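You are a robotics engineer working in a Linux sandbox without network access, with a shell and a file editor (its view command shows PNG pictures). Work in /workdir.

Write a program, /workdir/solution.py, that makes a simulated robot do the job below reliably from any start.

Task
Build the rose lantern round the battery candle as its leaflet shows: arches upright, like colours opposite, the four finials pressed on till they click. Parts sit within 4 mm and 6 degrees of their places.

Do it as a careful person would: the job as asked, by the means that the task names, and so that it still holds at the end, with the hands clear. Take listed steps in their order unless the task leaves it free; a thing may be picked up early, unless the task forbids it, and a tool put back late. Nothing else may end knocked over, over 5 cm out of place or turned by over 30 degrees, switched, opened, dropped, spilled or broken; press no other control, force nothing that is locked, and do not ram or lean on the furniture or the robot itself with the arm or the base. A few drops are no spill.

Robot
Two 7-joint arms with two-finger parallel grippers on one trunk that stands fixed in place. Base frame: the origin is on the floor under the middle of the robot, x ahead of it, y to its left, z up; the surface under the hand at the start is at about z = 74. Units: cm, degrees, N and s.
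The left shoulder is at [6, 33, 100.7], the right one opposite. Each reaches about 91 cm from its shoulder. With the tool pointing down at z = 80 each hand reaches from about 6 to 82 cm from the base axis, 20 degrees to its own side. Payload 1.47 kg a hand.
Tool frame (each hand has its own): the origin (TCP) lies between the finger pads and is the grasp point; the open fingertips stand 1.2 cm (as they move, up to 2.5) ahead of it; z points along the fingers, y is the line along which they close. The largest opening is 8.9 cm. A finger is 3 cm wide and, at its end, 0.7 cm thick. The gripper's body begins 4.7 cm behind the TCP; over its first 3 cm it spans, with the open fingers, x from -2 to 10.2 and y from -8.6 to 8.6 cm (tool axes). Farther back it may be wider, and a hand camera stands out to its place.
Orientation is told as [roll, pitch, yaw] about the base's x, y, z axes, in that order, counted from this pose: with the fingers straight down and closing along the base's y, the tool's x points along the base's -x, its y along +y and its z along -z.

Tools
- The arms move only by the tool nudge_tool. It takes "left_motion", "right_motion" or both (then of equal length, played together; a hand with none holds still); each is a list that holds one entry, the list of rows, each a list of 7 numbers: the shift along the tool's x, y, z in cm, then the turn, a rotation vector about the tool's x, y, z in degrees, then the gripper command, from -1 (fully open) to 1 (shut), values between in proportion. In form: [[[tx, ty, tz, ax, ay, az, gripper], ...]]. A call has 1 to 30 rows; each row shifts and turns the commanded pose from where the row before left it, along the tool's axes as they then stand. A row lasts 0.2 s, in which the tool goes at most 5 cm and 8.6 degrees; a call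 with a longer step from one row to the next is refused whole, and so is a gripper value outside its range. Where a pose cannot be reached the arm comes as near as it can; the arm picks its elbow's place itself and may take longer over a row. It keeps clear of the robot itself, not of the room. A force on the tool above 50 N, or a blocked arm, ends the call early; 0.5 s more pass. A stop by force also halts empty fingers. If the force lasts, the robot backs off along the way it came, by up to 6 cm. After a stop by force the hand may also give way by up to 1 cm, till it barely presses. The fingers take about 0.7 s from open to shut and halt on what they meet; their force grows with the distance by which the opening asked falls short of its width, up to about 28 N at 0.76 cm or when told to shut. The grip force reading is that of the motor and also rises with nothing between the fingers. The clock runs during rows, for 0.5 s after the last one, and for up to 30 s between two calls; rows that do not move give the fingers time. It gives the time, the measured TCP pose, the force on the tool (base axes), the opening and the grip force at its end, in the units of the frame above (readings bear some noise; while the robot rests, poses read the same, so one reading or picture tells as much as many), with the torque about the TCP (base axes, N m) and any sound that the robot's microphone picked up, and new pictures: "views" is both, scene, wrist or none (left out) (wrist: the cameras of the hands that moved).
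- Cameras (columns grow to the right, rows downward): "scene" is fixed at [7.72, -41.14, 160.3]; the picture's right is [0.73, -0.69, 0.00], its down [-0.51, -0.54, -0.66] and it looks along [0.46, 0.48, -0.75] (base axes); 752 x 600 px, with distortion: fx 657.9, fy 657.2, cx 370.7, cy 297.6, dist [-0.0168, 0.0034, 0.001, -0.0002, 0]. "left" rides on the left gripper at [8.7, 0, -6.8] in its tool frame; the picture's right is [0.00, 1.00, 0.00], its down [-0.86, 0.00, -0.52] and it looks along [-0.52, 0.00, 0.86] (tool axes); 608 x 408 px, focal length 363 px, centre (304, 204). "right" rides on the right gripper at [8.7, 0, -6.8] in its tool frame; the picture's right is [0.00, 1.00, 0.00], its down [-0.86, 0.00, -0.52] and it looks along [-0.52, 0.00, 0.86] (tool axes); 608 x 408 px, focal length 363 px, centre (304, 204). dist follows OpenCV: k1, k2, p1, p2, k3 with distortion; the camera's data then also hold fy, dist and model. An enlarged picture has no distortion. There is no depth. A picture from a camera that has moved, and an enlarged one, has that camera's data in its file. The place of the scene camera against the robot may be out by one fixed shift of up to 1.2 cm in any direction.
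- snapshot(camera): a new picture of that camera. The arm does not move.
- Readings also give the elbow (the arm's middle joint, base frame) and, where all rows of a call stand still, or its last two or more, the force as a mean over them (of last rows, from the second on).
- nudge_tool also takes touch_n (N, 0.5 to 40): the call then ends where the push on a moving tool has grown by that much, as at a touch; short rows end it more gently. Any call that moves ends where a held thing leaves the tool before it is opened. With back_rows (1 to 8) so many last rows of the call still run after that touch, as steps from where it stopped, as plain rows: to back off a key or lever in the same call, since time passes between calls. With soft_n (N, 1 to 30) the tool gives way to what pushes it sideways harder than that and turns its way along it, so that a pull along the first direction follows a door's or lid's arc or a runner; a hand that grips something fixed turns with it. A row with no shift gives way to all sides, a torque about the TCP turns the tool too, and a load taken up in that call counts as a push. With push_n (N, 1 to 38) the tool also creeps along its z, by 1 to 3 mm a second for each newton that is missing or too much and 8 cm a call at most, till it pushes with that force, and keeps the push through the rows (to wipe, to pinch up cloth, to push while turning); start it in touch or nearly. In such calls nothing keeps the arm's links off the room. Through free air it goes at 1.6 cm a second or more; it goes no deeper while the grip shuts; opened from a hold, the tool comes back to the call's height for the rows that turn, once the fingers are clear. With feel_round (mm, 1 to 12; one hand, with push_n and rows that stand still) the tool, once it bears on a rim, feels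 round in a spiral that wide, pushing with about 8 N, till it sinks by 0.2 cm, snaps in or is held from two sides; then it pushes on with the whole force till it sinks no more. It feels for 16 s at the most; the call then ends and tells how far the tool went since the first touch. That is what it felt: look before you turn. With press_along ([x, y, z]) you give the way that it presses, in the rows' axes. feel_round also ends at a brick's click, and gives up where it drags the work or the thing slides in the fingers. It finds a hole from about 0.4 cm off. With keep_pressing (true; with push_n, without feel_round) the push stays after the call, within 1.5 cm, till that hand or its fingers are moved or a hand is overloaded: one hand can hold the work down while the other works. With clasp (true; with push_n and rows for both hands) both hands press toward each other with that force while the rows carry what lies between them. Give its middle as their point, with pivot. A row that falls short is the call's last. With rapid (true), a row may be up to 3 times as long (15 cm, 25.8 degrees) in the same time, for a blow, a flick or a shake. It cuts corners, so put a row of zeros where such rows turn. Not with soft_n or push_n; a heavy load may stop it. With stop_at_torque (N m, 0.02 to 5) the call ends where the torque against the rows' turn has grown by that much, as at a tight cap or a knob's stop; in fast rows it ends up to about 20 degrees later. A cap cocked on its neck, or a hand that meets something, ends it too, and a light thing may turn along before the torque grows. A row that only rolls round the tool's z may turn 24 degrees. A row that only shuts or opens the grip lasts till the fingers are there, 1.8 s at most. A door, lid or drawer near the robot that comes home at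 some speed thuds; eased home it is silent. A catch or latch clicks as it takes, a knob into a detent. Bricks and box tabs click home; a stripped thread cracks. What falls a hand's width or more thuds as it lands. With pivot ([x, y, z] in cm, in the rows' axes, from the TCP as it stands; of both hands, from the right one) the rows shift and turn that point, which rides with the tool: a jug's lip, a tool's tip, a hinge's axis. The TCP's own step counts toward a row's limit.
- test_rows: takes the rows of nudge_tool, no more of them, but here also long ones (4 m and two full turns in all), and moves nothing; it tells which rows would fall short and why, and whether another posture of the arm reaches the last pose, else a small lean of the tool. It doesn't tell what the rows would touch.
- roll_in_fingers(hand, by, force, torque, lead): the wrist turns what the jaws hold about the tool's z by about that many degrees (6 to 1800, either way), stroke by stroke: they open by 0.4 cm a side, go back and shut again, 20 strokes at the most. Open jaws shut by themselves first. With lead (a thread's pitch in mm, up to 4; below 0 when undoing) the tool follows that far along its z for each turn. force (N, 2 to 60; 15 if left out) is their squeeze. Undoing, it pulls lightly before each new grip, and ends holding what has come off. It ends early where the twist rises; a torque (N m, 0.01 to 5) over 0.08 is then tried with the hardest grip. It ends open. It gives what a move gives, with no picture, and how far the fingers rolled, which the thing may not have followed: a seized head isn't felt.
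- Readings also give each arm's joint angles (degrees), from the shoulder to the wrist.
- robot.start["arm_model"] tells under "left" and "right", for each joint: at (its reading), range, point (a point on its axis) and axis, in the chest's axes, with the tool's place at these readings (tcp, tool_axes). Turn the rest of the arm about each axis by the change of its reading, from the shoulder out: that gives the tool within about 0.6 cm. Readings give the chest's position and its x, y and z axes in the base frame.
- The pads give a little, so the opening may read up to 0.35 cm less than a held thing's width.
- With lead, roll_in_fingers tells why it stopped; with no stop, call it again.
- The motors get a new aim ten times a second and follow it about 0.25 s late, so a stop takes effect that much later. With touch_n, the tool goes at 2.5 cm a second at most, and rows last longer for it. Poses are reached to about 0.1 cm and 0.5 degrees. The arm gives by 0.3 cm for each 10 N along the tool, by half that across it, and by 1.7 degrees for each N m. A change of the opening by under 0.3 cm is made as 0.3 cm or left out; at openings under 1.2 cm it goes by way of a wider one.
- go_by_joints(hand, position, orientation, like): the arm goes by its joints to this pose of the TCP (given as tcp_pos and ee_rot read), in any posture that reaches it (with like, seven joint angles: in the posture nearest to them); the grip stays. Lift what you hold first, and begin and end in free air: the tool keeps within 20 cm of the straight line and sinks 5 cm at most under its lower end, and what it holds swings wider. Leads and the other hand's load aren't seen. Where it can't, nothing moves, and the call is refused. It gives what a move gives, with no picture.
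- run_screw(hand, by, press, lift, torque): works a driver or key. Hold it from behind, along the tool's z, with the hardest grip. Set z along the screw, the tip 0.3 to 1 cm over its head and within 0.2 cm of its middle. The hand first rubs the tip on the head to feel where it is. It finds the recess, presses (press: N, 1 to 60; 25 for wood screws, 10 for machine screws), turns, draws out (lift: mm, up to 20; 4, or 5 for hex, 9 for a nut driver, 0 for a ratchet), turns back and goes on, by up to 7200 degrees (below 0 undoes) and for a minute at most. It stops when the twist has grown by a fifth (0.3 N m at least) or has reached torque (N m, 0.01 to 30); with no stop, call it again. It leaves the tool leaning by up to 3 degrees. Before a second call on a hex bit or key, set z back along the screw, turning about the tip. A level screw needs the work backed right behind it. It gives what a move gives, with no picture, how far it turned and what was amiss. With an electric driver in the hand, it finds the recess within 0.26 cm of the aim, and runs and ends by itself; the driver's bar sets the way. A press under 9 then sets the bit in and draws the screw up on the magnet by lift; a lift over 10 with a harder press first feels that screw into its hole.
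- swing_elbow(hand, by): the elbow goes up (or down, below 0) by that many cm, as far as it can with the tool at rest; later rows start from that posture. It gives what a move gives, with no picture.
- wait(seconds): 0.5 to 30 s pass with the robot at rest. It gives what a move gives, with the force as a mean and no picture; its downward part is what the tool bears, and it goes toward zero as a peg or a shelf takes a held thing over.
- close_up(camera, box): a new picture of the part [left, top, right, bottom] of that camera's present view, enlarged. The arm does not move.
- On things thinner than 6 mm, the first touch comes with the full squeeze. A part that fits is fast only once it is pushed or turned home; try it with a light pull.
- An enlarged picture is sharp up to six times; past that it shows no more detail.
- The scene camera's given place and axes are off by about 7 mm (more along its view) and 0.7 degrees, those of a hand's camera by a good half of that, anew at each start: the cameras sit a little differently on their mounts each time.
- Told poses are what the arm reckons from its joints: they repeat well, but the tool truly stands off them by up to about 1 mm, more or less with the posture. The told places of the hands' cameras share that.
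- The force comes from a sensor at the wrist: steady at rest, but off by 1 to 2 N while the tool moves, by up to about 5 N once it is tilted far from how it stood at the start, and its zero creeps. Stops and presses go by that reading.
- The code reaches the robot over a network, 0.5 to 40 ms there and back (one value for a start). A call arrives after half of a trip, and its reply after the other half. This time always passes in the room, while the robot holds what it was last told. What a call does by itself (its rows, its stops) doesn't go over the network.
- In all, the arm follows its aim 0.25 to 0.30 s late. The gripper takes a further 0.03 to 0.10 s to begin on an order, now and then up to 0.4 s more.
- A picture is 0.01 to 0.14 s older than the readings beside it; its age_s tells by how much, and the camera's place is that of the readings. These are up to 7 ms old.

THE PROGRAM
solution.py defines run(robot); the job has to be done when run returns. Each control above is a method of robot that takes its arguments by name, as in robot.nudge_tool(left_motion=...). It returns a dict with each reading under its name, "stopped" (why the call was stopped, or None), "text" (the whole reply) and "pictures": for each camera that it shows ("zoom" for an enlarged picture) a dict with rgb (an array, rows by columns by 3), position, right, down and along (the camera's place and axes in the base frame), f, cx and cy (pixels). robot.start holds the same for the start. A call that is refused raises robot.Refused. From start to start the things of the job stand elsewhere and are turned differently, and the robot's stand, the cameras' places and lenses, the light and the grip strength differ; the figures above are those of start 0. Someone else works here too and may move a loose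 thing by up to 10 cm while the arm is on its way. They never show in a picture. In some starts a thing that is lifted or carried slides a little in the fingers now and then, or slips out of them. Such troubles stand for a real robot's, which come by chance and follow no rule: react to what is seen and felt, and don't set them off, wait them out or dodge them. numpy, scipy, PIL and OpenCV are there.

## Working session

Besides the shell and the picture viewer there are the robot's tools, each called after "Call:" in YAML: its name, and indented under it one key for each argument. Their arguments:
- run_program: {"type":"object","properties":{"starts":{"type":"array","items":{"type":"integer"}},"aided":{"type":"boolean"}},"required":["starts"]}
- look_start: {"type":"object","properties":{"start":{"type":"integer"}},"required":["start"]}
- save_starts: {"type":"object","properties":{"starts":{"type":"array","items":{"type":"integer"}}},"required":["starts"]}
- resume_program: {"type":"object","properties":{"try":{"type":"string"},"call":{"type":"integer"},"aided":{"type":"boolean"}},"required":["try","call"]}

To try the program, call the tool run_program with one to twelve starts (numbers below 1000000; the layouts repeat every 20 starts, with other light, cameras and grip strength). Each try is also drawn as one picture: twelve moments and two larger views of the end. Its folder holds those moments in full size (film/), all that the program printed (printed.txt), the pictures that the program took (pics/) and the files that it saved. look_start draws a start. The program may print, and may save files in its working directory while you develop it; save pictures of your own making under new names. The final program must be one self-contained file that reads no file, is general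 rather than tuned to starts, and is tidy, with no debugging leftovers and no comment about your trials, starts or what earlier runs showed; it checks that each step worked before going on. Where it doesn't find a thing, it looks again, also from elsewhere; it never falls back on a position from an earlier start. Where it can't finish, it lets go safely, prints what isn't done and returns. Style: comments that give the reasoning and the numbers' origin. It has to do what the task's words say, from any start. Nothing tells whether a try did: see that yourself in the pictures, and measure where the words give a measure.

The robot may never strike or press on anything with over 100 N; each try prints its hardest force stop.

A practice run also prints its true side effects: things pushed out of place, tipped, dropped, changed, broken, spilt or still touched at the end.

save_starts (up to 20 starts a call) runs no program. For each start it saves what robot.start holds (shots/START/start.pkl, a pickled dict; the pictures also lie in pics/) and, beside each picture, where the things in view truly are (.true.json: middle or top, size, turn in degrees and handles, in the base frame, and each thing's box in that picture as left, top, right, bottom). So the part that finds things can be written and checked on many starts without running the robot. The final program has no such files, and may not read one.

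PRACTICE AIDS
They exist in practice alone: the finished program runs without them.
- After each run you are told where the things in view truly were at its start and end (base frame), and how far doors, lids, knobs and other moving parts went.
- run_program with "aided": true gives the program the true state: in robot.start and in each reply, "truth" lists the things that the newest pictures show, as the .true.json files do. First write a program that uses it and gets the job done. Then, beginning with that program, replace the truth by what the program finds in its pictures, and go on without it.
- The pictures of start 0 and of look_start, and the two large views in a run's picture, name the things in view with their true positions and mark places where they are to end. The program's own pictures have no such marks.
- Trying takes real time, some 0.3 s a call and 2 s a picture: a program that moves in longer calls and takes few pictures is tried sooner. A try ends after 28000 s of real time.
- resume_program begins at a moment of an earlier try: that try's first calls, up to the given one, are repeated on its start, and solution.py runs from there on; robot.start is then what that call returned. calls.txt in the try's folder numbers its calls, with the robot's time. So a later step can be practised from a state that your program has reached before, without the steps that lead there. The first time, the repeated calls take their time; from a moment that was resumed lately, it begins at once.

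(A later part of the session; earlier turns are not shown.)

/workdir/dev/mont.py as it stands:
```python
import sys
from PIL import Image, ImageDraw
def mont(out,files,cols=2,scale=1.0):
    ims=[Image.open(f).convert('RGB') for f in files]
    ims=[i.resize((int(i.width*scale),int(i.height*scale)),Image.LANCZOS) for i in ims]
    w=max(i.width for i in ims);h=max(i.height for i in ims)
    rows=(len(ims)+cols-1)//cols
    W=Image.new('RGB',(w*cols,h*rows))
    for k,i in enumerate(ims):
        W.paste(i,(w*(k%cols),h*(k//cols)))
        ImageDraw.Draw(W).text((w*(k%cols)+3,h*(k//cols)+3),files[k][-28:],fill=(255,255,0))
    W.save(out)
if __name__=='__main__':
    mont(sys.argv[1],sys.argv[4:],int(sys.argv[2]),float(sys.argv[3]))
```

Call:
run_program:
  starts: [0,1,2,3,4,5,6,7,8,9]

```text
start 0: the program ran to its end; ended at 33 s after 28 calls; force stops 0; side effects: none; picture: runs/008_start0/film.png
truly, at the start (base frame, cm): lantern plinth middle [50.5, -1.0, 75.2], turned -173.0 degrees; grooved post middle [50.0, 12.0, 81.3], turned -90.0 degrees; red window panel middle [50.2, 22.0, 79.5], turned -90.0 degrees; grooved post middle [55.0, 12.0, 81.3], turned -90.0 degrees; green window panel middle [55.2, 22.0, 79.5], turned -90.0 degrees; grooved post middle [60.0, 12.0, 81.3], turned -90.0 degrees; red window panel middle [60.2, 22.0, 79.5], turned -90.0 degrees; grooved post middle [65.0, 12.0, 81.3], turned -90.0 degrees; green window panel middle [65.2, 22.0, 79.5], turned -90.0 degrees; lantern crown middle [62.0, -21.8, 75.6], turned -90.0 degrees; battery candle middle [60.2, -33.3, 76.3], turned -43.0 degrees; finial middle [41.1, -23.7, 74.8], turned 119.0 degrees; finial middle [52.5, -22.8, 75.2], turned 160.0 degrees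; finial middle [53.7, -31.9, 75.2], turned 35.0 degrees; finial middle [48.9, -30.6, 75.2], turned 65.0 degrees; lantern parts tray middle [58.0, -25.3, 74.6], turned -90.0 degrees
truly, at the end (base frame, cm): lantern plinth middle [50.5, -1.0, 75.2], turned -173.0 degrees; grooved post middle [50.0, 12.0, 81.3], turned -90.0 degrees; red window panel middle [50.2, 22.0, 79.5], turned -90.0 degrees; grooved post middle [55.0, 12.0, 81.3], turned -90.0 degrees; green window panel middle [55.2, 22.0, 79.5], turned -90.0 degrees; grooved post middle [60.0, 12.0, 81.3], turned -90.0 degrees; red window panel middle [60.2, 22.0, 79.5], turned -90.0 degrees; grooved post middle [65.0, 12.0, 81.3], turned -90.0 degrees; green window panel middle [65.2, 22.0, 79.5], turned -90.0 degrees; lantern crown middle [62.0, -21.8, 75.6], turned -90.0 degrees; battery candle middle [60.2, -33.3, 76.3], turned -43.0 degrees; finial middle [41.1, -23.7, 74.8], turned 119.0 degrees; finial middle [52.5, -22.8, 75.2], turned 160.0 degrees; finial middle [53.7, -31.9, 75.2], turned 35.0 degrees; finial middle [48.9, -30.6, 75.2], turned 65.0 degrees; lantern parts tray middle [58.0, -25.3, 74.6], turned -90.0 degrees

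start 1: the program ran to its end; ended at 32 s after 28 calls; force stops 0; side effects: none; picture: runs/008_start1/film.png
truly, at the start (base frame, cm): lantern plinth middle [56.1, -1.5, 75.2], turned 174.0 degrees; grooved post middle [50.0, 12.0, 81.3], turned -90.0 degrees; red window panel middle [50.2, 22.0, 79.5], turned -90.0 degrees; grooved post middle [55.0, 12.0, 81.3], turned -90.0 degrees; green window panel middle [55.2, 22.0, 79.5], turned -90.0 degrees; grooved post middle [60.0, 12.0, 81.3], turned -90.0 degrees; red window panel middle [60.2, 22.0, 79.5], turned -90.0 degrees; grooved post middle [65.0, 12.0, 81.3], turned -90.0 degrees; green window panel middle [65.2, 22.0, 79.5], turned -90.0 degrees; lantern crown middle [62.0, -21.8, 75.6], turned -90.0 degrees; battery candle middle [48.3, -34.0, 76.3], turned 150.0 degrees; finial middle [37.8, -17.3, 74.8], turned 144.0 degrees; finial middle [53.3, -22.8, 75.2], turned 69.0 degrees; finial middle [54.4, -31.0, 75.2], turned -90.0 degrees; finial middle [68.5, -34.0, 75.2], turned 157.0 degrees; panel rack middle [57.5, 18.0, 75.0], turned -90.0 degrees
truly, at the end (base frame, cm): lantern plinth middle [56.1, -1.5, 75.2], turned 174.0 degrees; grooved post middle [50.0, 12.0, 81.3], turned -90.0 degrees; red window panel middle [50.2, 22.0, 79.5], turned -90.0 degrees; grooved post middle [55.0, 12.0, 81.3], turned -90.0 degrees; green window panel middle [55.2, 22.0, 79.5], turned -90.0 degrees; grooved post middle [60.0, 12.0, 81.3], turned -90.0 degrees; red window panel middle [60.2, 22.0, 79.5], turned -90.0 degrees; grooved post middle [65.0, 12.0, 81.3], turned -90.0 degrees; green window panel middle [65.2, 22.0, 79.5], turned -90.0 degrees; lantern crown middle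 [62.0, -21.8, 75.6], turned -90.0 degrees; battery candle middle [48.3, -34.0, 76.3], turned 150.0 degrees; finial middle [37.8, -17.3, 74.8], turned 144.0 degrees; finial middle [53.3, -22.8, 75.2], turned 69.0 degrees; finial middle [54.4, -31.0, 75.2], turned -90.0 degrees; finial middle [68.5, -34.0, 75.2], turned 157.0 degrees; folded cream t-shirt middle [55.5, -50.4, 77.1], turned -89.0 degrees

start 2: the program ran to its end; ended at 32 s after 28 calls; force stops 0; side effects: none; picture: runs/008_start2/film.png
truly, at the start (base frame, cm): lantern plinth middle [51.2, -7.8, 75.2], turned -28.0 degrees; grooved post middle [50.0, 7.0, 81.3], turned -90.0 degrees; red window panel middle [50.2, 17.0, 79.5], turned -90.0 degrees; grooved post middle [55.0, 7.0, 81.3], turned -90.0 degrees; green window panel middle [55.2, 17.0, 79.5], turned -90.0 degrees; grooved post middle [60.0, 7.0, 81.3], turned -90.0 degrees; red window panel middle [60.2, 17.0, 79.5], turned -90.0 degrees; grooved post middle [65.0, 7.0, 81.3], turned -90.0 degrees; green window panel middle [65.2, 17.0, 79.5], turned -90.0 degrees; lantern crown middle [62.0, -26.8, 75.6], turned -90.0 degrees; battery candle middle [59.3, -38.7, 76.3], turned -112.0 degrees; finial middle [48.0, -21.9, 75.2], turned 21.0 degrees; finial middle [54.7, -40.2, 75.2], turned 65.0 degrees; finial middle [66.7, -39.2, 75.2], turned 104.0 degrees; finial middle [47.5, -32.1, 75.2], turned 6.0 degrees; lantern parts tray middle [58.0, -30.3, 74.6], turned -90.0 degrees
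truly, at the end (base frame, cm): lantern plinth middle [51.2, -7.8, 75.2], turned -28.0 degrees; grooved post middle [50.0, 7.0, 81.3], turned -90.0 degrees; red window panel middle [50.2, 17.0, 79.5], turned -90.0 degrees; grooved post middle [55.0, 7.0, 81.3], turned -90.0 degrees; green window panel middle [55.2, 17.0, 79.5], turned -90.0 degrees; grooved post middle [60.0, 7.0, 81.3], turned -90.0 degrees; red window panel middle [60.2, 17.0, 79.5], turned -90.0 degrees; grooved post middle [65.0, 7.0, 81.3], turned -90.0 degrees; green window panel middle [65.2, 17.0, 79.5], turned -90.0 degrees; lantern crown middle [62.0, -26.8, 75.6], turned -90.0 degrees; battery candle middle [59.3, -38.7, 76.3], turned -112.0 degrees; finial middle [48.0, -21.9, 75.2], turned 21.0 degrees; finial middle [47.5, -32.1, 75.2], turned 6.0 degrees; folded cream t-shirt middle [55.5, -55.4, 77.1], turned -89.0 degrees; folded cream t-shirt middle [56.5, -55.0, 75.0], turned -91.0 degrees; lantern parts tray middle [58.0, -30.3, 74.6], turned -90.0 degrees

start 3: the program ran to its end; ended at 31 s after 28 calls; force stops 0; side effects: none; picture: runs/008_start3/film.png
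truly, at the start (base frame, cm): lantern plinth middle [57.5, -3.4, 75.2], turned -107.0 degrees; grooved post middle [55.2, 12.4, 81.3], turned -94.0 degrees; red window panel middle [56.1, 22.4, 79.5], turned -94.0 degrees; grooved post middle [60.1, 12.1, 81.3], turned -94.0 degrees; green window panel middle [61.1, 22.0, 79.5], turned -94.0 degrees; grooved post middle [65.1, 11.7, 81.3], turned -94.0 degrees; red window panel middle [66.1, 21.6, 79.5], turned -94.0 degrees; grooved post middle [70.1, 11.3, 81.3], turned -94.0 degrees; green window panel middle [71.1, 21.2, 79.5], turned -94.0 degrees; lantern crown middle [67.0, -21.8, 75.6], turned -90.0 degrees; battery candle middle [61.0, -33.9, 76.3], turned -152.0 degrees; finial middle [43.1, -15.6, 74.8], turned 100.0 degrees; finial middle [55.0, -33.9, 75.2], turned 156.0 degrees; finial middle [70.6, -33.9, 75.2], turned -169.0 degrees; finial middle [52.5, -20.6, 75.2], turned -52.0 degrees; lantern parts tray middle [63.0, -25.3, 74.6], turned -90.0 degrees
truly, at the end (base frame, cm): lantern plinth middle [57.5, -3.4, 75.2], turned -107.0 degrees; grooved post middle [55.2, 12.4, 81.3], turned -94.0 degrees; red window panel middle [56.1, 22.4, 79.5], turned -94.0 degrees; grooved post middle [60.1, 12.1, 81.3], turned -94.0 degrees; green window panel middle [61.1, 22.0, 79.5], turned -94.0 degrees; grooved post middle [65.1, 11.7, 81.3], turned -94.0 degrees; red window panel middle [66.1, 21.6, 79.5], turned -94.0 degrees; grooved post middle [70.1, 11.3, 81.3], turned -94.0 degrees; green window panel middle [71.1, 21.2, 79.5], turned -94.0 degrees; lantern crown middle [67.0, -21.8, 75.6], turned -90.0 degrees; battery candle middle [61.0, -33.9, 76.3], turned -152.0 degrees; finial middle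 [43.1, -15.6, 74.8], turned 100.0 degrees; finial middle [55.0, -33.9, 75.2], turned 156.0 degrees; finial middle [70.6, -33.9, 75.2], turned -169.0 degrees; finial middle [52.5, -20.6, 75.2], turned -52.0 degrees; folded cream t-shirt middle [60.5, -50.4, 77.1], turned -89.0 degrees

start 4: the program ran to its end; ended at 31 s after 28 calls; force stops 0; side effects: none; picture: runs/008_start4/film.png
truly, at the start (base frame, cm): lantern plinth middle [66.9, 2.3, 75.2], turned -157.0 degrees; grooved post middle [55.0, 17.0, 81.3], turned -90.0 degrees; red window panel middle [55.2, 27.0, 79.5], turned -90.0 degrees; grooved post middle [60.0, 17.0, 81.3], turned -90.0 degrees; green window panel middle [60.2, 27.0, 79.5], turned -90.0 degrees; grooved post middle [65.0, 17.0, 81.3], turned -90.0 degrees; red window panel middle [65.2, 27.0, 79.5], turned -90.0 degrees; grooved post middle [70.0, 17.0, 81.3], turned -90.0 degrees; green window panel middle [70.2, 27.0, 79.5], turned -90.0 degrees; lantern crown middle [67.0, -16.8, 75.6], turned -90.0 degrees; battery candle middle [67.0, -27.5, 76.3], turned -90.0 degrees; finial middle [39.7, -8.8, 74.8], turned 85.0 degrees; finial middle [57.6, -22.7, 75.2], turned -13.0 degrees; finial middle [52.3, -25.2, 75.2], turned 0.0 degrees; finial middle [56.4, -13.5, 75.2], turned -54.0 degrees; lantern parts tray middle [63.0, -20.3, 74.6], turned -90.0 degrees
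truly, at the end (base frame, cm): lantern plinth middle [66.9, 2.3, 75.2], turned -157.0 degrees; grooved post middle [55.0, 17.0, 81.3], turned -90.0 degrees; red window panel middle [55.2, 27.0, 79.5], turned -90.0 degrees; grooved post middle [60.0, 17.0, 81.3], turned -90.0 degrees; green window panel middle [60.2, 27.0, 79.5], turned -90.0 degrees; grooved post middle [65.0, 17.0, 81.3], turned -90.0 degrees; red window panel middle [65.2, 27.0, 79.5], turned -90.0 degrees; grooved post middle [70.0, 17.0, 81.3], turned -90.0 degrees; green window panel middle [70.2, 27.0, 79.5], turned -90.0 degrees; lantern crown middle [67.0, -16.8, 75.6], turned -90.0 degrees; battery candle middle [67.0, -27.5, 76.3], turned -90.0 degrees; finial middle [39.7, -8.8, 74.8], turned 85.0 degrees; finial middle [57.6, -22.7, 75.2], turned -13.0 degrees; finial middle [52.3, -25.2, 75.2], turned 0.0 degrees; finial middle [56.4, -13.5, 75.2], turned -54.0 degrees; folded cream t-shirt middle [60.5, -45.4, 77.1], turned -89.0 degrees

start 5: the program ran to its end; ended at 32 s after 28 calls; force stops 0; side effects: none; picture: runs/008_start5/film.png
truly, at the start (base frame, cm): lantern plinth middle [51.1, -2.8, 75.2], turned 4.0 degrees; grooved post middle [50.0, 12.0, 81.3], turned -90.0 degrees; red window panel middle [50.2, 22.0, 79.5], turned -90.0 degrees; grooved post middle [55.0, 12.0, 81.3], turned -90.0 degrees; green window panel middle [55.2, 22.0, 79.5], turned -90.0 degrees; grooved post middle [60.0, 12.0, 81.3], turned -90.0 degrees; red window panel middle [60.2, 22.0, 79.5], turned -90.0 degrees; grooved post middle [65.0, 12.0, 81.3], turned -90.0 degrees; green window panel middle [65.2, 22.0, 79.5], turned -90.0 degrees; lantern crown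 middle [62.0, -21.8, 75.6], turned -90.0 degrees; battery candle middle [56.5, -32.1, 76.3], turned -1.0 degrees; finial middle [50.5, -22.8, 75.6], turned -90.0 degrees; finial middle [69.0, -31.6, 75.2], turned 46.0 degrees; finial middle [47.5, -19.1, 75.2], turned 5.0 degrees; panel rack middle [57.5, 18.0, 75.0], turned -90.0 degrees; lantern parts tray middle [58.0, -25.3, 74.6], turned -90.0 degrees
truly, at the end (base frame, cm): lantern plinth middle [51.1, -2.8, 75.2], turned 4.0 degrees; grooved post middle [50.0, 12.0, 81.3], turned -90.0 degrees; red window panel middle [50.2, 22.0, 79.5], turned -90.0 degrees; grooved post middle [55.0, 12.0, 81.3], turned -90.0 degrees; green window panel middle [55.2, 22.0, 79.5], turned -90.0 degrees; grooved post middle [60.0, 12.0, 81.3], turned -90.0 degrees; red window panel middle [60.2, 22.0, 79.5], turned -90.0 degrees; grooved post middle [65.0, 12.0, 81.3], turned -90.0 degrees; green window panel middle [65.2, 22.0, 79.5], turned -90.0 degrees; lantern crown middle [62.0, -21.8, 75.6], turned -90.0 degrees; battery candle middle [56.5, -32.1, 76.3], turned -1.0 degrees; finial middle [38.7, -23.6, 74.8], turned -147.0 degrees; finial middle [50.5, -22.8, 75.6], turned -90.0 degrees; finial middle [69.0, -31.6, 75.2], turned 46.0 degrees; finial middle [47.5, -19.1, 75.2], turned 5.0 degrees; folded cream t-shirt middle [55.5, -50.4, 77.1], turned -89.0 degrees

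start 6: the program ran to its end; ended at 30 s after 28 calls; force stops 0; side effects: none; picture: runs/008_start6/film.png
truly, at the start (base frame, cm): lantern plinth middle [64.5, 6.6, 75.2], turned 109.0 degrees; grooved post middle [50.0, 22.0, 81.3], turned -90.0 degrees; red window panel middle [50.2, 32.0, 79.5], turned -90.0 degrees; grooved post middle [55.0, 22.0, 81.3], turned -90.0 degrees; green window panel middle [55.2, 32.0, 79.5], turned -90.0 degrees; grooved post middle [60.0, 22.0, 81.3], turned -90.0 degrees; red window panel middle [60.2, 32.0, 79.5], turned -90.0 degrees; grooved post middle [65.0, 22.0, 81.3], turned -90.0 degrees; green window panel middle [65.2, 32.0, 79.5], turned -90.0 degrees; lantern crown middle [62.0, -11.8, 75.6], turned -90.0 degrees; battery candle middle [63.4, -24.2, 76.3], turned 159.0 degrees; finial middle [39.6, -8.7, 74.8], turned 4.0 degrees; finial middle [55.8, -24.8, 75.2], turned 84.0 degrees; finial middle [47.4, -8.7, 75.2], turned -28.0 degrees; finial middle [49.1, -21.4, 75.2], turned -1.0 degrees; panel rack middle [57.5, 28.0, 75.0], turned -90.0 degrees
truly, at the end (base frame, cm): lantern plinth middle [64.5, 6.6, 75.2], turned 109.0 degrees; red window panel middle [50.2, 32.0, 79.5], turned -90.0 degrees; grooved post middle [55.0, 22.0, 81.3], turned -90.0 degrees; green window panel middle [55.2, 32.0, 79.5], turned -90.0 degrees; grooved post middle [60.0, 22.0, 81.3], turned -90.0 degrees; red window panel middle [60.2, 32.0, 79.5], turned -90.0 degrees; grooved post middle [65.0, 22.0, 81.3], turned -90.0 degrees; green window panel middle [65.2, 32.0, 79.5], turned -90.0 degrees; lantern crown middle [62.0, -11.8, 75.6], turned -90.0 degrees; battery candle middle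 [63.4, -24.2, 76.3], turned 159.0 degrees; finial middle [39.6, -8.7, 74.8], turned 4.0 degrees; finial middle [55.8, -24.8, 75.2], turned 84.0 degrees; finial middle [47.4, -8.7, 75.2], turned -28.0 degrees; finial middle [49.1, -21.4, 75.2], turned -1.0 degrees; folded cream t-shirt middle [55.5, -40.4, 77.1], turned -89.0 degrees; folded cream t-shirt middle [56.5, -40.0, 75.0], turned -91.0 degrees

start 7: the program ran to its end; ended at 31 s after 28 calls; force stops 0; side effects: none; picture: runs/008_start7/film.png
truly, at the start (base frame, cm): lantern plinth middle [56.0, 1.6, 75.2], turned -35.0 degrees; grooved post middle [50.3, 17.9, 81.3], turned -95.0 degrees; red window panel middle [51.4, 27.9, 79.5], turned -95.0 degrees; grooved post middle [55.3, 17.5, 81.3], turned -95.0 degrees; green window panel middle [56.4, 27.4, 79.5], turned -95.0 degrees; grooved post middle [60.3, 17.0, 81.3], turned -95.0 degrees; red window panel middle [61.4, 27.0, 79.5], turned -95.0 degrees; grooved post middle [65.2, 16.6, 81.3], turned -95.0 degrees; green window panel middle [66.3, 26.5, 79.5], turned -95.0 degrees; lantern crown middle [62.0, -16.8, 75.6], turned -90.0 degrees; battery candle middle [51.6, -27.4, 76.3], turned -14.0 degrees; finial middle [39.6, -22.1, 74.8], turned -139.0 degrees; finial middle [50.8, -22.1, 75.2], turned -75.0 degrees; finial middle [56.6, -25.9, 75.2], turned 13.0 degrees; finial middle [68.7, -27.0, 75.2], turned 139.0 degrees; panel rack middle [58.3, 23.2, 75.0], turned -95.0 degrees
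truly, at the end (base frame, cm): lantern plinth middle [56.0, 1.6, 75.2], turned -35.0 degrees; grooved post middle [50.3, 17.9, 81.3], turned -95.0 degrees; red window panel middle [51.4, 27.9, 79.5], turned -95.0 degrees; grooved post middle [55.3, 17.5, 81.3], turned -95.0 degrees; green window panel middle [56.4, 27.4, 79.5], turned -95.0 degrees; grooved post middle [60.3, 17.0, 81.3], turned -95.0 degrees; red window panel middle [61.4, 27.0, 79.5], turned -95.0 degrees; grooved post middle [65.2, 16.6, 81.3], turned -95.0 degrees; green window panel middle [66.3, 26.5, 79.5], turned -95.0 degrees; lantern crown middle [62.0, -16.8, 75.6], turned -90.0 degrees; battery candle middle [51.6, -27.4, 76.3], turned -14.0 degrees; finial middle [39.6, -22.1, 74.8], turned -139.0 degrees; finial middle [50.8, -22.1, 75.2], turned -75.0 degrees; finial middle [56.6, -25.9, 75.2], turned 13.0 degrees; finial middle [68.7, -27.0, 75.2], turned 139.0 degrees; folded cream t-shirt middle [55.5, -45.4, 77.1], turned -89.0 degrees

start 8: the program ran to its end; ended at 31 s after 28 calls; force stops 0; side effects: none; picture: runs/008_start8/film.png
truly, at the start (base frame, cm): lantern plinth middle [60.7, 3.1, 75.2], turned 3.0 degrees; grooved post middle [55.0, 17.0, 81.3], turned -90.0 degrees; red window panel middle [55.2, 27.0, 79.5], turned -90.0 degrees; grooved post middle [60.0, 17.0, 81.3], turned -90.0 degrees; green window panel middle [60.2, 27.0, 79.5], turned -90.0 degrees; grooved post middle [65.0, 17.0, 81.3], turned -90.0 degrees; red window panel middle [65.2, 27.0, 79.5], turned -90.0 degrees; grooved post middle [70.0, 17.0, 81.3], turned -90.0 degrees; green window panel middle [70.2, 27.0, 79.5], turned -90.0 degrees; lantern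 crown middle [66.2, -15.6, 75.6], turned -91.0 degrees; battery candle middle [61.7, -25.8, 76.3], turned 26.0 degrees; finial middle [38.5, -13.9, 74.8], turned 177.0 degrees; finial middle [52.1, -24.3, 75.2], turned 94.0 degrees; finial middle [71.7, -24.2, 75.2], turned 133.0 degrees; finial middle [68.5, -27.2, 75.2], turned 120.0 degrees; lantern parts tray middle [62.1, -19.0, 74.6], turned -91.0 degrees
truly, at the end (base frame, cm): lantern plinth middle [60.7, 3.1, 75.2], turned 3.0 degrees; grooved post middle [55.0, 17.0, 81.3], turned -90.0 degrees; red window panel middle [55.2, 27.0, 79.5], turned -90.0 degrees; grooved post middle [60.0, 17.0, 81.3], turned -90.0 degrees; green window panel middle [60.2, 27.0, 79.5], turned -90.0 degrees; grooved post middle [65.0, 17.0, 81.3], turned -90.0 degrees; red window panel middle [65.2, 27.0, 79.5], turned -90.0 degrees; grooved post middle [70.0, 17.0, 81.3], turned -90.0 degrees; green window panel middle [70.2, 27.0, 79.5], turned -90.0 degrees; lantern crown middle [66.2, -15.6, 75.6], turned -91.0 degrees; battery candle middle [61.7, -25.8, 76.3], turned 26.0 degrees; finial middle [38.5, -13.9, 74.8], turned 177.0 degrees; finial middle [52.1, -24.3, 75.2], turned 94.0 degrees; finial middle [71.7, -24.2, 75.2], turned 133.0 degrees; finial middle [68.5, -27.2, 75.2], turned 120.0 degrees; folded cream t-shirt middle [60.5, -45.4, 77.1], turned -89.0 degrees

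start 9: the program ran to its end; ended at 32 s after 28 calls; force stops 0; side effects: none; picture: runs/008_start9/film.png
truly, at the start (base frame, cm): lantern plinth middle [70.1, -14.1, 75.2], turned 78.0 degrees; grooved post middle [60.0, 2.0, 81.3], turned -90.0 degrees; red window panel middle [60.2, 12.0, 79.5], turned -90.0 degrees; grooved post middle [65.0, 2.0, 81.3], turned -90.0 degrees; green window panel middle [65.2, 12.0, 79.5], turned -90.0 degrees; grooved post middle [70.0, 2.0, 81.3], turned -90.0 degrees; red window panel middle [70.2, 12.0, 79.5], turned -90.0 degrees; grooved post middle [75.0, 2.0, 81.3], turned -90.0 degrees; green window panel middle [75.2, 12.0, 79.5], turned -90.0 degrees; lantern crown middle [72.0, -31.8, 75.6], turned -90.0 degrees; battery candle middle [78.3, -44.6, 76.3], turned -147.0 degrees; finial middle [63.3, -26.2, 75.2], turned -125.0 degrees; finial middle [73.0, -42.8, 75.2], turned 15.0 degrees; finial middle [65.6, -45.0, 75.2], turned 46.0 degrees; finial middle [64.5, -41.6, 75.2], turned 26.0 degrees; lantern parts tray middle [68.0, -35.3, 74.6], turned -90.0 degrees
truly, at the end (base frame, cm): lantern plinth middle [70.1, -14.1, 75.2], turned 78.0 degrees; grooved post middle [60.0, 2.0, 81.3], turned -90.0 degrees; red window panel middle [60.2, 12.0, 79.5], turned -90.0 degrees; grooved post middle [65.0, 2.0, 81.3], turned -90.0 degrees; green window panel middle [65.2, 12.0, 79.5], turned -90.0 degrees; grooved post middle [70.0, 2.0, 81.3], turned -90.0 degrees; red window panel middle [70.2, 12.0, 79.5], turned -90.0 degrees; grooved post middle [75.0, 2.0, 81.3], turned -90.0 degrees; green window panel middle [75.2, 12.0, 79.5], turned -90.0 degrees; lantern crown middle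 [72.0, -31.8, 75.6], turned -90.0 degrees; battery candle middle [78.3, -44.6, 76.3], turned -147.0 degrees; finial middle [63.3, -26.2, 75.2], turned -125.0 degrees; finial middle [73.0, -42.8, 75.2], turned 15.0 degrees; finial middle [65.6, -45.0, 75.2], turned 46.0 degrees; finial middle [64.5, -41.6, 75.2], turned 26.0 degrees
```

Call:
run_program:
  starts: [10,11,12,13,14,15,16,17,18,19]

```text
start 10: the program ran to its end; ended at 31 s after 28 calls; force stops 0; side effects: none; picture: runs/009_start10/film.png
truly, at the start (base frame, cm): lantern plinth middle [62.8, -2.1, 75.2], turned 67.0 degrees; grooved post middle [59.5, 13.0, 81.3], turned -95.0 degrees; red window panel middle [60.6, 23.0, 79.5], turned -95.0 degrees; grooved post middle [64.5, 12.6, 81.3], turned -95.0 degrees; green window panel middle [65.6, 22.5, 79.5], turned -95.0 degrees; grooved post middle [69.5, 12.2, 81.3], turned -95.0 degrees; red window panel middle [70.6, 22.1, 79.5], turned -95.0 degrees; grooved post middle [74.5, 11.7, 81.3], turned -95.0 degrees; green window panel middle [75.5, 21.7, 79.5], turned -95.0 degrees; lantern crown middle [72.0, -21.8, 75.6], turned -90.0 degrees; battery candle middle [74.7, -34.2, 76.3], turned 101.0 degrees; finial middle [47.9, -13.1, 74.8], turned 130.0 degrees; finial middle [57.7, -23.0, 75.2], turned -133.0 degrees; finial middle [64.3, -35.4, 75.2], turned 23.0 degrees; finial middle [59.9, -26.9, 75.2], turned 42.0 degrees; lantern parts tray middle [68.0, -25.3, 74.6], turned -90.0 degrees
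truly, at the end (base frame, cm): lantern plinth middle [62.8, -2.1, 75.2], turned 67.0 degrees; grooved post middle [59.5, 13.0, 81.3], turned -95.0 degrees; red window panel middle [60.6, 23.0, 79.5], turned -95.0 degrees; grooved post middle [64.5, 12.6, 81.3], turned -95.0 degrees; green window panel middle [65.6, 22.5, 79.5], turned -95.0 degrees; grooved post middle [69.5, 12.2, 81.3], turned -95.0 degrees; red window panel middle [70.6, 22.1, 79.5], turned -95.0 degrees; grooved post middle [74.5, 11.7, 81.3], turned -95.0 degrees; green window panel middle [75.5, 21.7, 79.5], turned -95.0 degrees; lantern crown middle [72.0, -21.8, 75.6], turned -90.0 degrees; battery candle middle [74.7, -34.2, 76.3], turned 101.0 degrees; finial middle [47.9, -13.1, 74.8], turned 130.0 degrees; finial middle [57.7, -23.0, 75.2], turned -133.0 degrees; finial middle [64.3, -35.4, 75.2], turned 23.0 degrees; finial middle [59.9, -26.9, 75.2], turned 42.0 degrees; folded cream t-shirt middle [65.5, -50.4, 77.1], turned -89.0 degrees

start 11: the program ran to its end; ended at 31 s after 28 calls; force stops 0; side effects: none; picture: runs/009_start11/film.png
truly, at the start (base frame, cm): lantern plinth middle [55.8, 4.7, 75.2], turned -176.0 degrees; grooved post middle [54.1, 23.2, 81.3], turned -101.0 degrees; red window panel middle [56.2, 33.0, 79.5], turned -101.0 degrees; grooved post middle [59.0, 22.2, 81.3], turned -101.0 degrees; green window panel middle [61.1, 32.0, 79.5], turned -101.0 degrees; grooved post middle [63.9, 21.2, 81.3], turned -101.0 degrees; red window panel middle [66.0, 31.0, 79.5], turned -101.0 degrees; grooved post middle [68.8, 20.2, 81.3], turned -101.0 degrees; green window panel middle [70.9, 30.0, 79.5], turned -101.0 degrees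; lantern crown middle [67.0, -11.8, 75.6], turned -90.0 degrees; battery candle middle [55.6, -18.2, 76.3], turned -89.0 degrees; finial middle [41.8, -14.6, 74.8], turned 151.0 degrees; finial middle [53.0, -12.8, 75.2], turned 101.0 degrees; finial middle [73.1, -21.4, 75.2], turned 140.0 degrees; finial middle [58.0, -12.7, 75.2], turned 94.0 degrees; panel rack middle [62.6, 27.6, 75.0], turned -101.0 degrees
truly, at the end (base frame, cm): lantern plinth middle [55.8, 4.7, 75.2], turned -176.0 degrees; grooved post middle [54.1, 23.2, 81.3], turned -101.0 degrees; red window panel middle [56.2, 33.0, 79.5], turned -101.0 degrees; grooved post middle [59.0, 22.2, 81.3], turned -101.0 degrees; green window panel middle [61.1, 32.0, 79.5], turned -101.0 degrees; grooved post middle [63.9, 21.2, 81.3], turned -101.0 degrees; red window panel middle [66.0, 31.0, 79.5], turned -101.0 degrees; grooved post middle [68.8, 20.2, 81.3], turned -101.0 degrees; green window panel middle [70.9, 30.0, 79.5], turned -101.0 degrees; lantern crown middle [67.0, -11.8, 75.6], turned -90.0 degrees; battery candle middle [55.6, -18.2, 76.3], turned -89.0 degrees; finial middle [41.8, -14.6, 74.8], turned 151.0 degrees; finial middle [53.0, -12.8, 75.2], turned 101.0 degrees; finial middle [73.1, -21.4, 75.2], turned 140.0 degrees; finial middle [58.0, -12.7, 75.2], turned 94.0 degrees; folded cream t-shirt middle [60.5, -40.4, 77.1], turned -89.0 degrees

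start 12: the program ran to its end; ended at 30 s after 28 calls; force stops 0; side effects: none; picture: runs/009_start12/film.png
truly, at the start (base frame, cm): lantern plinth middle [62.1, 1.6, 75.2], turned 102.0 degrees; grooved post middle [55.0, 17.0, 81.3], turned -90.0 degrees; red window panel middle [55.2, 27.0, 79.5], turned -90.0 degrees; grooved post middle [60.0, 17.0, 81.3], turned -90.0 degrees; green window panel middle [60.2, 27.0, 79.5], turned -90.0 degrees; grooved post middle [65.0, 17.0, 81.3], turned -90.0 degrees; red window panel middle [65.2, 27.0, 79.5], turned -90.0 degrees; grooved post middle [70.0, 17.0, 81.3], turned -90.0 degrees; green window panel middle [70.2, 27.0, 79.5], turned -90.0 degrees; lantern crown middle [67.0, -16.8, 75.6], turned -90.0 degrees; battery candle middle [71.3, -28.7, 76.3], turned 59.0 degrees; finial middle [52.7, -10.8, 75.2], turned -64.0 degrees; finial middle [60.3, -25.5, 75.2], turned 166.0 degrees; finial middle [56.5, -16.1, 75.2], turned -23.0 degrees; finial middle [83.1, -22.1, 74.8], turned 78.0 degrees; lantern parts tray middle [63.0, -20.3, 74.6], turned -90.0 degrees
truly, at the end (base frame, cm): lantern plinth middle [62.1, 1.6, 75.2], turned 102.0 degrees; grooved post middle [55.0, 17.0, 81.3], turned -90.0 degrees; red window panel middle [55.2, 27.0, 79.5], turned -90.0 degrees; grooved post middle [60.0, 17.0, 81.3], turned -90.0 degrees; green window panel middle [60.2, 27.0, 79.5], turned -90.0 degrees; grooved post middle [65.0, 17.0, 81.3], turned -90.0 degrees; red window panel middle [65.2, 27.0, 79.5], turned -90.0 degrees; grooved post middle [70.0, 17.0, 81.3], turned -90.0 degrees; green window panel middle [70.2, 27.0, 79.5], turned -90.0 degrees; lantern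 crown middle [67.0, -16.8, 75.6], turned -90.0 degrees; battery candle middle [71.3, -28.7, 76.3], turned 59.0 degrees; finial middle [52.7, -10.8, 75.2], turned -64.0 degrees; finial middle [60.3, -25.5, 75.2], turned 166.0 degrees; finial middle [56.5, -16.1, 75.2], turned -23.0 degrees; finial middle [83.1, -22.1, 74.8], turned 78.0 degrees; folded cream t-shirt middle [60.5, -45.4, 77.1], turned -89.0 degrees

start 13: the program ran to its end; ended at 31 s after 28 calls; force stops 0; side effects: none; picture: runs/009_start13/film.png
truly, at the start (base frame, cm): lantern plinth middle [55.0, -2.0, 75.2], turned -175.0 degrees; grooved post middle [50.0, 12.0, 81.3], turned -90.0 degrees; red window panel middle [50.2, 22.0, 79.5], turned -90.0 degrees; grooved post middle [55.0, 12.0, 81.3], turned -90.0 degrees; green window panel middle [55.2, 22.0, 79.5], turned -90.0 degrees; grooved post middle [60.0, 12.0, 81.3], turned -90.0 degrees; red window panel middle [60.2, 22.0, 79.5], turned -90.0 degrees; grooved post middle [65.0, 12.0, 81.3], turned -90.0 degrees; green window panel middle [65.2, 22.0, 79.5], turned -90.0 degrees; lantern crown middle [62.0, -21.8, 75.6], turned -90.0 degrees; battery candle middle [65.7, -34.2, 76.3], turned -167.0 degrees; finial middle [52.9, -16.4, 75.2], turned 68.0 degrees; finial middle [57.5, -29.9, 75.2], turned 62.0 degrees; finial middle [49.3, -34.0, 75.2], turned 98.0 degrees; finial middle [47.4, -30.0, 75.2], turned -49.0 degrees; lantern parts tray middle [58.0, -25.3, 74.6], turned -90.0 degrees
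truly, at the end (base frame, cm): lantern plinth middle [55.0, -2.0, 75.2], turned -175.0 degrees; grooved post middle [50.0, 12.0, 81.3], turned -90.0 degrees; red window panel middle [50.2, 22.0, 79.5], turned -90.0 degrees; grooved post middle [55.0, 12.0, 81.3], turned -90.0 degrees; green window panel middle [55.2, 22.0, 79.5], turned -90.0 degrees; grooved post middle [60.0, 12.0, 81.3], turned -90.0 degrees; red window panel middle [60.2, 22.0, 79.5], turned -90.0 degrees; grooved post middle [65.0, 12.0, 81.3], turned -90.0 degrees; green window panel middle [65.2, 22.0, 79.5], turned -90.0 degrees; lantern crown middle [62.0, -21.8, 75.6], turned -90.0 degrees; battery candle middle [65.7, -34.2, 76.3], turned -167.0 degrees; finial middle [52.9, -16.4, 75.2], turned 68.0 degrees; finial middle [57.5, -29.9, 75.2], turned 62.0 degrees; finial middle [49.3, -34.0, 75.2], turned 98.0 degrees; finial middle [47.4, -30.0, 75.2], turned -49.0 degrees; folded cream t-shirt middle [55.5, -50.4, 77.1], turned -89.0 degrees

start 14: the program ran to its end; ended at 31 s after 28 calls; force stops 0; side effects: none; picture: runs/009_start14/film.png
truly, at the start (base frame, cm): lantern plinth middle [64.8, 2.0, 75.2], turned -52.0 degrees; grooved post middle [55.0, 17.0, 81.3], turned -90.0 degrees; red window panel middle [55.2, 27.0, 79.5], turned -90.0 degrees; grooved post middle [60.0, 17.0, 81.3], turned -90.0 degrees; green window panel middle [60.2, 27.0, 79.5], turned -90.0 degrees; grooved post middle [65.0, 17.0, 81.3], turned -90.0 degrees; red window panel middle [65.2, 27.0, 79.5], turned -90.0 degrees; grooved post middle [70.0, 17.0, 81.3], turned -90.0 degrees; green window panel middle [70.2, 27.0, 79.5], turned -90.0 degrees; lantern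 crown middle [67.0, -16.8, 75.6], turned -90.0 degrees; battery candle middle [56.1, -29.2, 76.3], turned -14.0 degrees; finial middle [46.7, -6.0, 74.8], turned -151.0 degrees; finial middle [56.0, -20.9, 75.2], turned 171.0 degrees; finial middle [72.5, -29.3, 75.2], turned 141.0 degrees; finial middle [72.8, -25.8, 75.2], turned 85.0 degrees; lantern parts tray middle [63.0, -20.3, 74.6], turned -90.0 degrees
truly, at the end (base frame, cm): lantern plinth middle [64.8, 2.0, 75.2], turned -52.0 degrees; grooved post middle [55.0, 17.0, 81.3], turned -90.0 degrees; red window panel middle [55.2, 27.0, 79.5], turned -90.0 degrees; grooved post middle [60.0, 17.0, 81.3], turned -90.0 degrees; green window panel middle [60.2, 27.0, 79.5], turned -90.0 degrees; grooved post middle [65.0, 17.0, 81.3], turned -90.0 degrees; red window panel middle [65.2, 27.0, 79.5], turned -90.0 degrees; grooved post middle [70.0, 17.0, 81.3], turned -90.0 degrees; green window panel middle [70.2, 27.0, 79.5], turned -90.0 degrees; lantern crown middle [67.0, -16.8, 75.6], turned -90.0 degrees; battery candle middle [56.1, -29.2, 76.3], turned -14.0 degrees; finial middle [46.7, -6.0, 74.8], turned -151.0 degrees; finial middle [56.0, -20.9, 75.2], turned 171.0 degrees; finial middle [72.5, -29.3, 75.2], turned 141.0 degrees; finial middle [72.8, -25.8, 75.2], turned 85.0 degrees; folded cream t-shirt middle [60.5, -45.4, 77.1], turned -89.0 degrees

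start 15: the program ran to its end; ended at 32 s after 28 calls; force stops 0; side effects: none; picture: runs/009_start15/film.png
truly, at the start (base frame, cm): lantern plinth middle [62.4, -1.2, 75.2], turned -90.0 degrees; grooved post middle [55.0, 12.0, 81.3], turned -90.0 degrees; red window panel middle [55.2, 22.0, 79.5], turned -90.0 degrees; grooved post middle [60.0, 12.0, 81.3], turned -90.0 degrees; green window panel middle [60.2, 22.0, 79.5], turned -90.0 degrees; grooved post middle [65.0, 12.0, 81.3], turned -90.0 degrees; red window panel middle [65.2, 22.0, 79.5], turned -90.0 degrees; grooved post middle [70.0, 12.0, 81.3], turned -90.0 degrees; green window panel middle [70.2, 22.0, 79.5], turned -90.0 degrees; lantern crown middle [67.0, -21.8, 75.6], turned -90.0 degrees; battery candle middle [67.0, -32.5, 76.3], turned -90.0 degrees; finial middle [46.5, -11.5, 74.8], turned 102.0 degrees; finial middle [55.5, -22.8, 75.6], turned -90.0 degrees; finial middle [56.4, -30.8, 75.2], turned -172.0 degrees; finial middle [59.3, -34.5, 75.2], turned 13.0 degrees; lantern parts tray middle [63.0, -25.3, 74.6], turned -90.0 degrees
truly, at the end (base frame, cm): lantern plinth middle [62.4, -1.2, 75.2], turned -90.0 degrees; grooved post middle [55.0, 12.0, 81.3], turned -90.0 degrees; red window panel middle [55.2, 22.0, 79.5], turned -90.0 degrees; grooved post middle [60.0, 12.0, 81.3], turned -90.0 degrees; green window panel middle [60.2, 22.0, 79.5], turned -90.0 degrees; grooved post middle [65.0, 12.0, 81.3], turned -90.0 degrees; red window panel middle [65.2, 22.0, 79.5], turned -90.0 degrees; grooved post middle [70.0, 12.0, 81.3], turned -90.0 degrees; green window panel middle [70.2, 22.0, 79.5], turned -90.0 degrees; lantern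 crown middle [67.0, -21.8, 75.6], turned -90.0 degrees; battery candle middle [67.0, -32.5, 76.3], turned -90.0 degrees; finial middle [46.5, -11.5, 74.8], turned 102.0 degrees; finial middle [55.5, -22.8, 75.6], turned -90.0 degrees; finial middle [56.4, -30.8, 75.2], turned -172.0 degrees; finial middle [59.3, -34.5, 75.2], turned 13.0 degrees; folded cream t-shirt middle [60.5, -50.4, 77.1], turned -89.0 degrees

start 16: the program ran to its end; ended at 31 s after 28 calls; force stops 0; side effects: none; picture: runs/009_start16/film.png
truly, at the start (base frame, cm): lantern plinth middle [63.9, -11.9, 75.2], turned -173.0 degrees; grooved post middle [50.0, 2.0, 81.3], turned -90.0 degrees; red window panel middle [50.2, 12.0, 79.5], turned -90.0 degrees; grooved post middle [55.0, 2.0, 81.3], turned -90.0 degrees; green window panel middle [55.2, 12.0, 79.5], turned -90.0 degrees; grooved post middle [60.0, 2.0, 81.3], turned -90.0 degrees; red window panel middle [60.2, 12.0, 79.5], turned -90.0 degrees; grooved post middle [65.0, 2.0, 81.3], turned -90.0 degrees; green window panel middle [65.2, 12.0, 79.5], turned -90.0 degrees; lantern crown middle [62.0, -31.8, 75.6], turned -90.0 degrees; battery candle middle [49.3, -33.5, 76.3], turned -47.0 degrees; finial middle [40.6, -22.6, 74.8], turned 133.0 degrees; finial middle [51.1, -40.5, 75.2], turned 33.0 degrees; finial middle [54.2, -44.7, 75.2], turned 4.0 degrees; finial middle [55.0, -41.2, 75.2], turned 67.0 degrees; panel rack middle [57.5, 8.0, 75.0], turned -90.0 degrees
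truly, at the end (base frame, cm): lantern plinth middle [63.9, -11.9, 75.2], turned -173.0 degrees; grooved post middle [50.0, 2.0, 81.3], turned -90.0 degrees; red window panel middle [50.2, 12.0, 79.5], turned -90.0 degrees; grooved post middle [55.0, 2.0, 81.3], turned -90.0 degrees; green window panel middle [55.2, 12.0, 79.5], turned -90.0 degrees; grooved post middle [60.0, 2.0, 81.3], turned -90.0 degrees; red window panel middle [60.2, 12.0, 79.5], turned -90.0 degrees; grooved post middle [65.0, 2.0, 81.3], turned -90.0 degrees; green window panel middle [65.2, 12.0, 79.5], turned -90.0 degrees; lantern crown middle [62.0, -31.8, 75.6], turned -90.0 degrees; battery candle middle [49.3, -33.5, 76.3], turned -47.0 degrees; finial middle [40.6, -22.6, 74.8], turned 133.0 degrees; finial middle [51.1, -40.5, 75.2], turned 33.0 degrees; finial middle [54.2, -44.7, 75.2], turned 4.0 degrees; finial middle [55.0, -41.2, 75.2], turned 67.0 degrees; lantern parts tray middle [58.0, -35.3, 74.6], turned -90.0 degrees

start 17: the program ran to its end; ended at 30 s after 28 calls; force stops 0; side effects: none; picture: runs/009_start17/film.png
truly, at the start (base frame, cm): lantern plinth middle [61.4, 2.2, 75.2], turned -77.0 degrees; grooved post middle [55.0, 17.0, 81.3], turned -90.0 degrees; red window panel middle [55.2, 27.0, 79.5], turned -90.0 degrees; grooved post middle [60.0, 17.0, 81.3], turned -90.0 degrees; green window panel middle [60.2, 27.0, 79.5], turned -90.0 degrees; grooved post middle [65.0, 17.0, 81.3], turned -90.0 degrees; red window panel middle [65.2, 27.0, 79.5], turned -90.0 degrees; grooved post middle [70.0, 17.0, 81.3], turned -90.0 degrees; green window panel middle [70.2, 27.0, 79.5], turned -90.0 degrees; lantern crown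 middle [67.0, -16.8, 75.6], turned -90.0 degrees; battery candle middle [56.8, -27.0, 76.3], turned -95.0 degrees; finial middle [42.5, -14.4, 74.8], turned -149.0 degrees; finial middle [52.8, -21.9, 75.2], turned 48.0 degrees; finial middle [74.0, -28.9, 75.2], turned 46.0 degrees; finial middle [55.0, -17.5, 75.2], turned 63.0 degrees; lantern parts tray middle [63.0, -20.3, 74.6], turned -90.0 degrees
truly, at the end (base frame, cm): lantern plinth middle [61.4, 2.2, 75.2], turned -77.0 degrees; grooved post middle [55.0, 17.0, 81.3], turned -90.0 degrees; red window panel middle [55.2, 27.0, 79.5], turned -90.0 degrees; grooved post middle [60.0, 17.0, 81.3], turned -90.0 degrees; green window panel middle [60.2, 27.0, 79.5], turned -90.0 degrees; grooved post middle [65.0, 17.0, 81.3], turned -90.0 degrees; red window panel middle [65.2, 27.0, 79.5], turned -90.0 degrees; grooved post middle [70.0, 17.0, 81.3], turned -90.0 degrees; green window panel middle [70.2, 27.0, 79.5], turned -90.0 degrees; lantern crown middle [67.0, -16.8, 75.6], turned -90.0 degrees; battery candle middle [56.8, -27.0, 76.3], turned -95.0 degrees; finial middle [42.5, -14.4, 74.8], turned -149.0 degrees; finial middle [52.8, -21.9, 75.2], turned 48.0 degrees; finial middle [74.0, -28.9, 75.2], turned 46.0 degrees; finial middle [55.0, -17.5, 75.2], turned 63.0 degrees; folded cream t-shirt middle [60.5, -45.4, 77.1], turned -89.0 degrees

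start 18: the program ran to its end; ended at 31 s after 28 calls; force stops 0; side effects: none; picture: runs/009_start18/film.png
truly, at the start (base frame, cm): lantern plinth middle [60.2, 7.4, 75.2], turned -19.0 degrees; grooved post middle [50.0, 22.0, 81.3], turned -90.0 degrees; red window panel middle [50.2, 32.0, 79.5], turned -90.0 degrees; grooved post middle [55.0, 22.0, 81.3], turned -90.0 degrees; green window panel middle [55.2, 32.0, 79.5], turned -90.0 degrees; grooved post middle [60.0, 22.0, 81.3], turned -90.0 degrees; red window panel middle [60.2, 32.0, 79.5], turned -90.0 degrees; grooved post middle [65.0, 22.0, 81.3], turned -90.0 degrees; green window panel middle [65.2, 32.0, 79.5], turned -90.0 degrees; lantern crown middle [62.0, -11.8, 75.6], turned -90.0 degrees; battery candle middle [48.2, -23.2, 76.3], turned -115.0 degrees; finial middle [41.6, -14.6, 74.8], turned 74.0 degrees; finial middle [53.6, -16.1, 75.2], turned 163.0 degrees; finial middle [56.5, -25.1, 75.2], turned -100.0 degrees; finial middle [67.5, -24.7, 75.2], turned 149.0 degrees; panel rack middle [57.5, 28.0, 75.0], turned -90.0 degrees
truly, at the end (base frame, cm): lantern plinth middle [60.2, 7.4, 75.2], turned -19.0 degrees; grooved post middle [50.0, 22.0, 81.3], turned -90.0 degrees; red window panel middle [50.2, 32.0, 79.5], turned -90.0 degrees; grooved post middle [55.0, 22.0, 81.3], turned -90.0 degrees; green window panel middle [55.2, 32.0, 79.5], turned -90.0 degrees; grooved post middle [60.0, 22.0, 81.3], turned -90.0 degrees; red window panel middle [60.2, 32.0, 79.5], turned -90.0 degrees; grooved post middle [65.0, 22.0, 81.3], turned -90.0 degrees; green window panel middle [65.2, 32.0, 79.5], turned -90.0 degrees; lantern crown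 middle [62.0, -11.8, 75.6], turned -90.0 degrees; battery candle middle [48.2, -23.2, 76.3], turned -115.0 degrees; finial middle [41.6, -14.6, 74.8], turned 74.0 degrees; finial middle [53.6, -16.1, 75.2], turned 163.0 degrees; finial middle [56.5, -25.1, 75.2], turned -100.0 degrees; finial middle [67.5, -24.7, 75.2], turned 149.0 degrees; folded cream t-shirt middle [55.5, -40.4, 77.1], turned -89.0 degrees

start 19: the program ran to its end; ended at 30 s after 28 calls; force stops 0; side effects: none; picture: runs/009_start19/film.png
truly, at the start (base frame, cm): lantern plinth middle [63.8, 7.6, 75.2], turned 172.0 degrees; grooved post middle [50.0, 22.0, 81.3], turned -90.0 degrees; red window panel middle [50.2, 32.0, 79.5], turned -90.0 degrees; grooved post middle [55.0, 22.0, 81.3], turned -90.0 degrees; green window panel middle [55.2, 32.0, 79.5], turned -90.0 degrees; grooved post middle [60.0, 22.0, 81.3], turned -90.0 degrees; red window panel middle [60.2, 32.0, 79.5], turned -90.0 degrees; grooved post middle [65.0, 22.0, 81.3], turned -90.0 degrees; green window panel middle [65.2, 32.0, 79.5], turned -90.0 degrees; lantern crown middle [62.0, -11.8, 75.6], turned -90.0 degrees; battery candle middle [63.0, -24.5, 76.3], turned 144.0 degrees; finial middle [36.0, -14.8, 74.8], turned -13.0 degrees; finial middle [77.7, -27.8, 74.8], turned -116.0 degrees; finial middle [47.4, -20.1, 75.2], turned -117.0 degrees; finial middle [53.2, -13.0, 75.2], turned -88.0 degrees; lantern parts tray middle [58.0, -15.3, 74.6], turned -90.0 degrees
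truly, at the end (base frame, cm): lantern plinth middle [63.8, 7.6, 75.2], turned 172.0 degrees; grooved post middle [50.0, 22.0, 81.3], turned -90.0 degrees; red window panel middle [50.2, 32.0, 79.5], turned -90.0 degrees; grooved post middle [55.0, 22.0, 81.3], turned -90.0 degrees; green window panel middle [55.2, 32.0, 79.5], turned -90.0 degrees; grooved post middle [60.0, 22.0, 81.3], turned -90.0 degrees; red window panel middle [60.2, 32.0, 79.5], turned -90.0 degrees; grooved post middle [65.0, 22.0, 81.3], turned -90.0 degrees; green window panel middle [65.2, 32.0, 79.5], turned -90.0 degrees; lantern crown middle [62.0, -11.8, 75.6], turned -90.0 degrees; battery candle middle [63.0, -24.5, 76.3], turned 144.0 degrees; finial middle [36.0, -14.8, 74.8], turned -13.0 degrees; finial middle [77.7, -27.8, 74.8], turned -116.0 degrees; finial middle [47.4, -20.1, 75.2], turned -117.0 degrees; finial middle [53.2, -13.0, 75.2], turned -88.0 degrees; folded cream t-shirt middle [55.5, -40.4, 77.1], turned -89.0 degrees
```

```bash
cd /workdir && ls runs/008_start0 runs/008_start0/pics && cat runs/008_start0/pics/000_left.json; cat runs/008_start0/calls.txt | head -8 | cut -c1-200; python dev/mont.py tmp/a.png 5 0.62 $(for i in 0 1 2 3 4 5 6 7 8 9; do ls runs/008_start$i/pics/0*_left.png | sed -n 3p;  ls runs/008_start$i/pics/0*_right.png | sed -n 3p; done)
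```

```text
runs/008_start0:
calls.txt
film
film.png
pics
printed.txt
solution.py

runs/008_start0/pics:
000_left.json
000_left.png
000_right.json
000_right.png
000_scene.json
000_scene.png
011_left.json
011_left.png
014_left.json
014_left.png
017_left.json
017_left.png
023_right.json
023_right.png
026_right.json
026_right.png
030_right.json
030_right.png
{"position": [36.41, 66.69, 109.79], "right": [-0.001, 1.0, 0.0008], "down": [0.8548, 0.0004, 0.5191], "along": [0.5191, 0.0012, -0.8548], "f": 362.6, "cx": 304.0, "cy": 204.0, "age_s": 0.029}1 0.8 s nudge_tool
2 1.9 s nudge_tool
3 2.9 s nudge_tool
4 4.7 s nudge_tool
5 8.1 s go_by_joints
6 11.8 s go_by_joints
7 11.8 s test_rows
8 14.0 s nudge_tool
```

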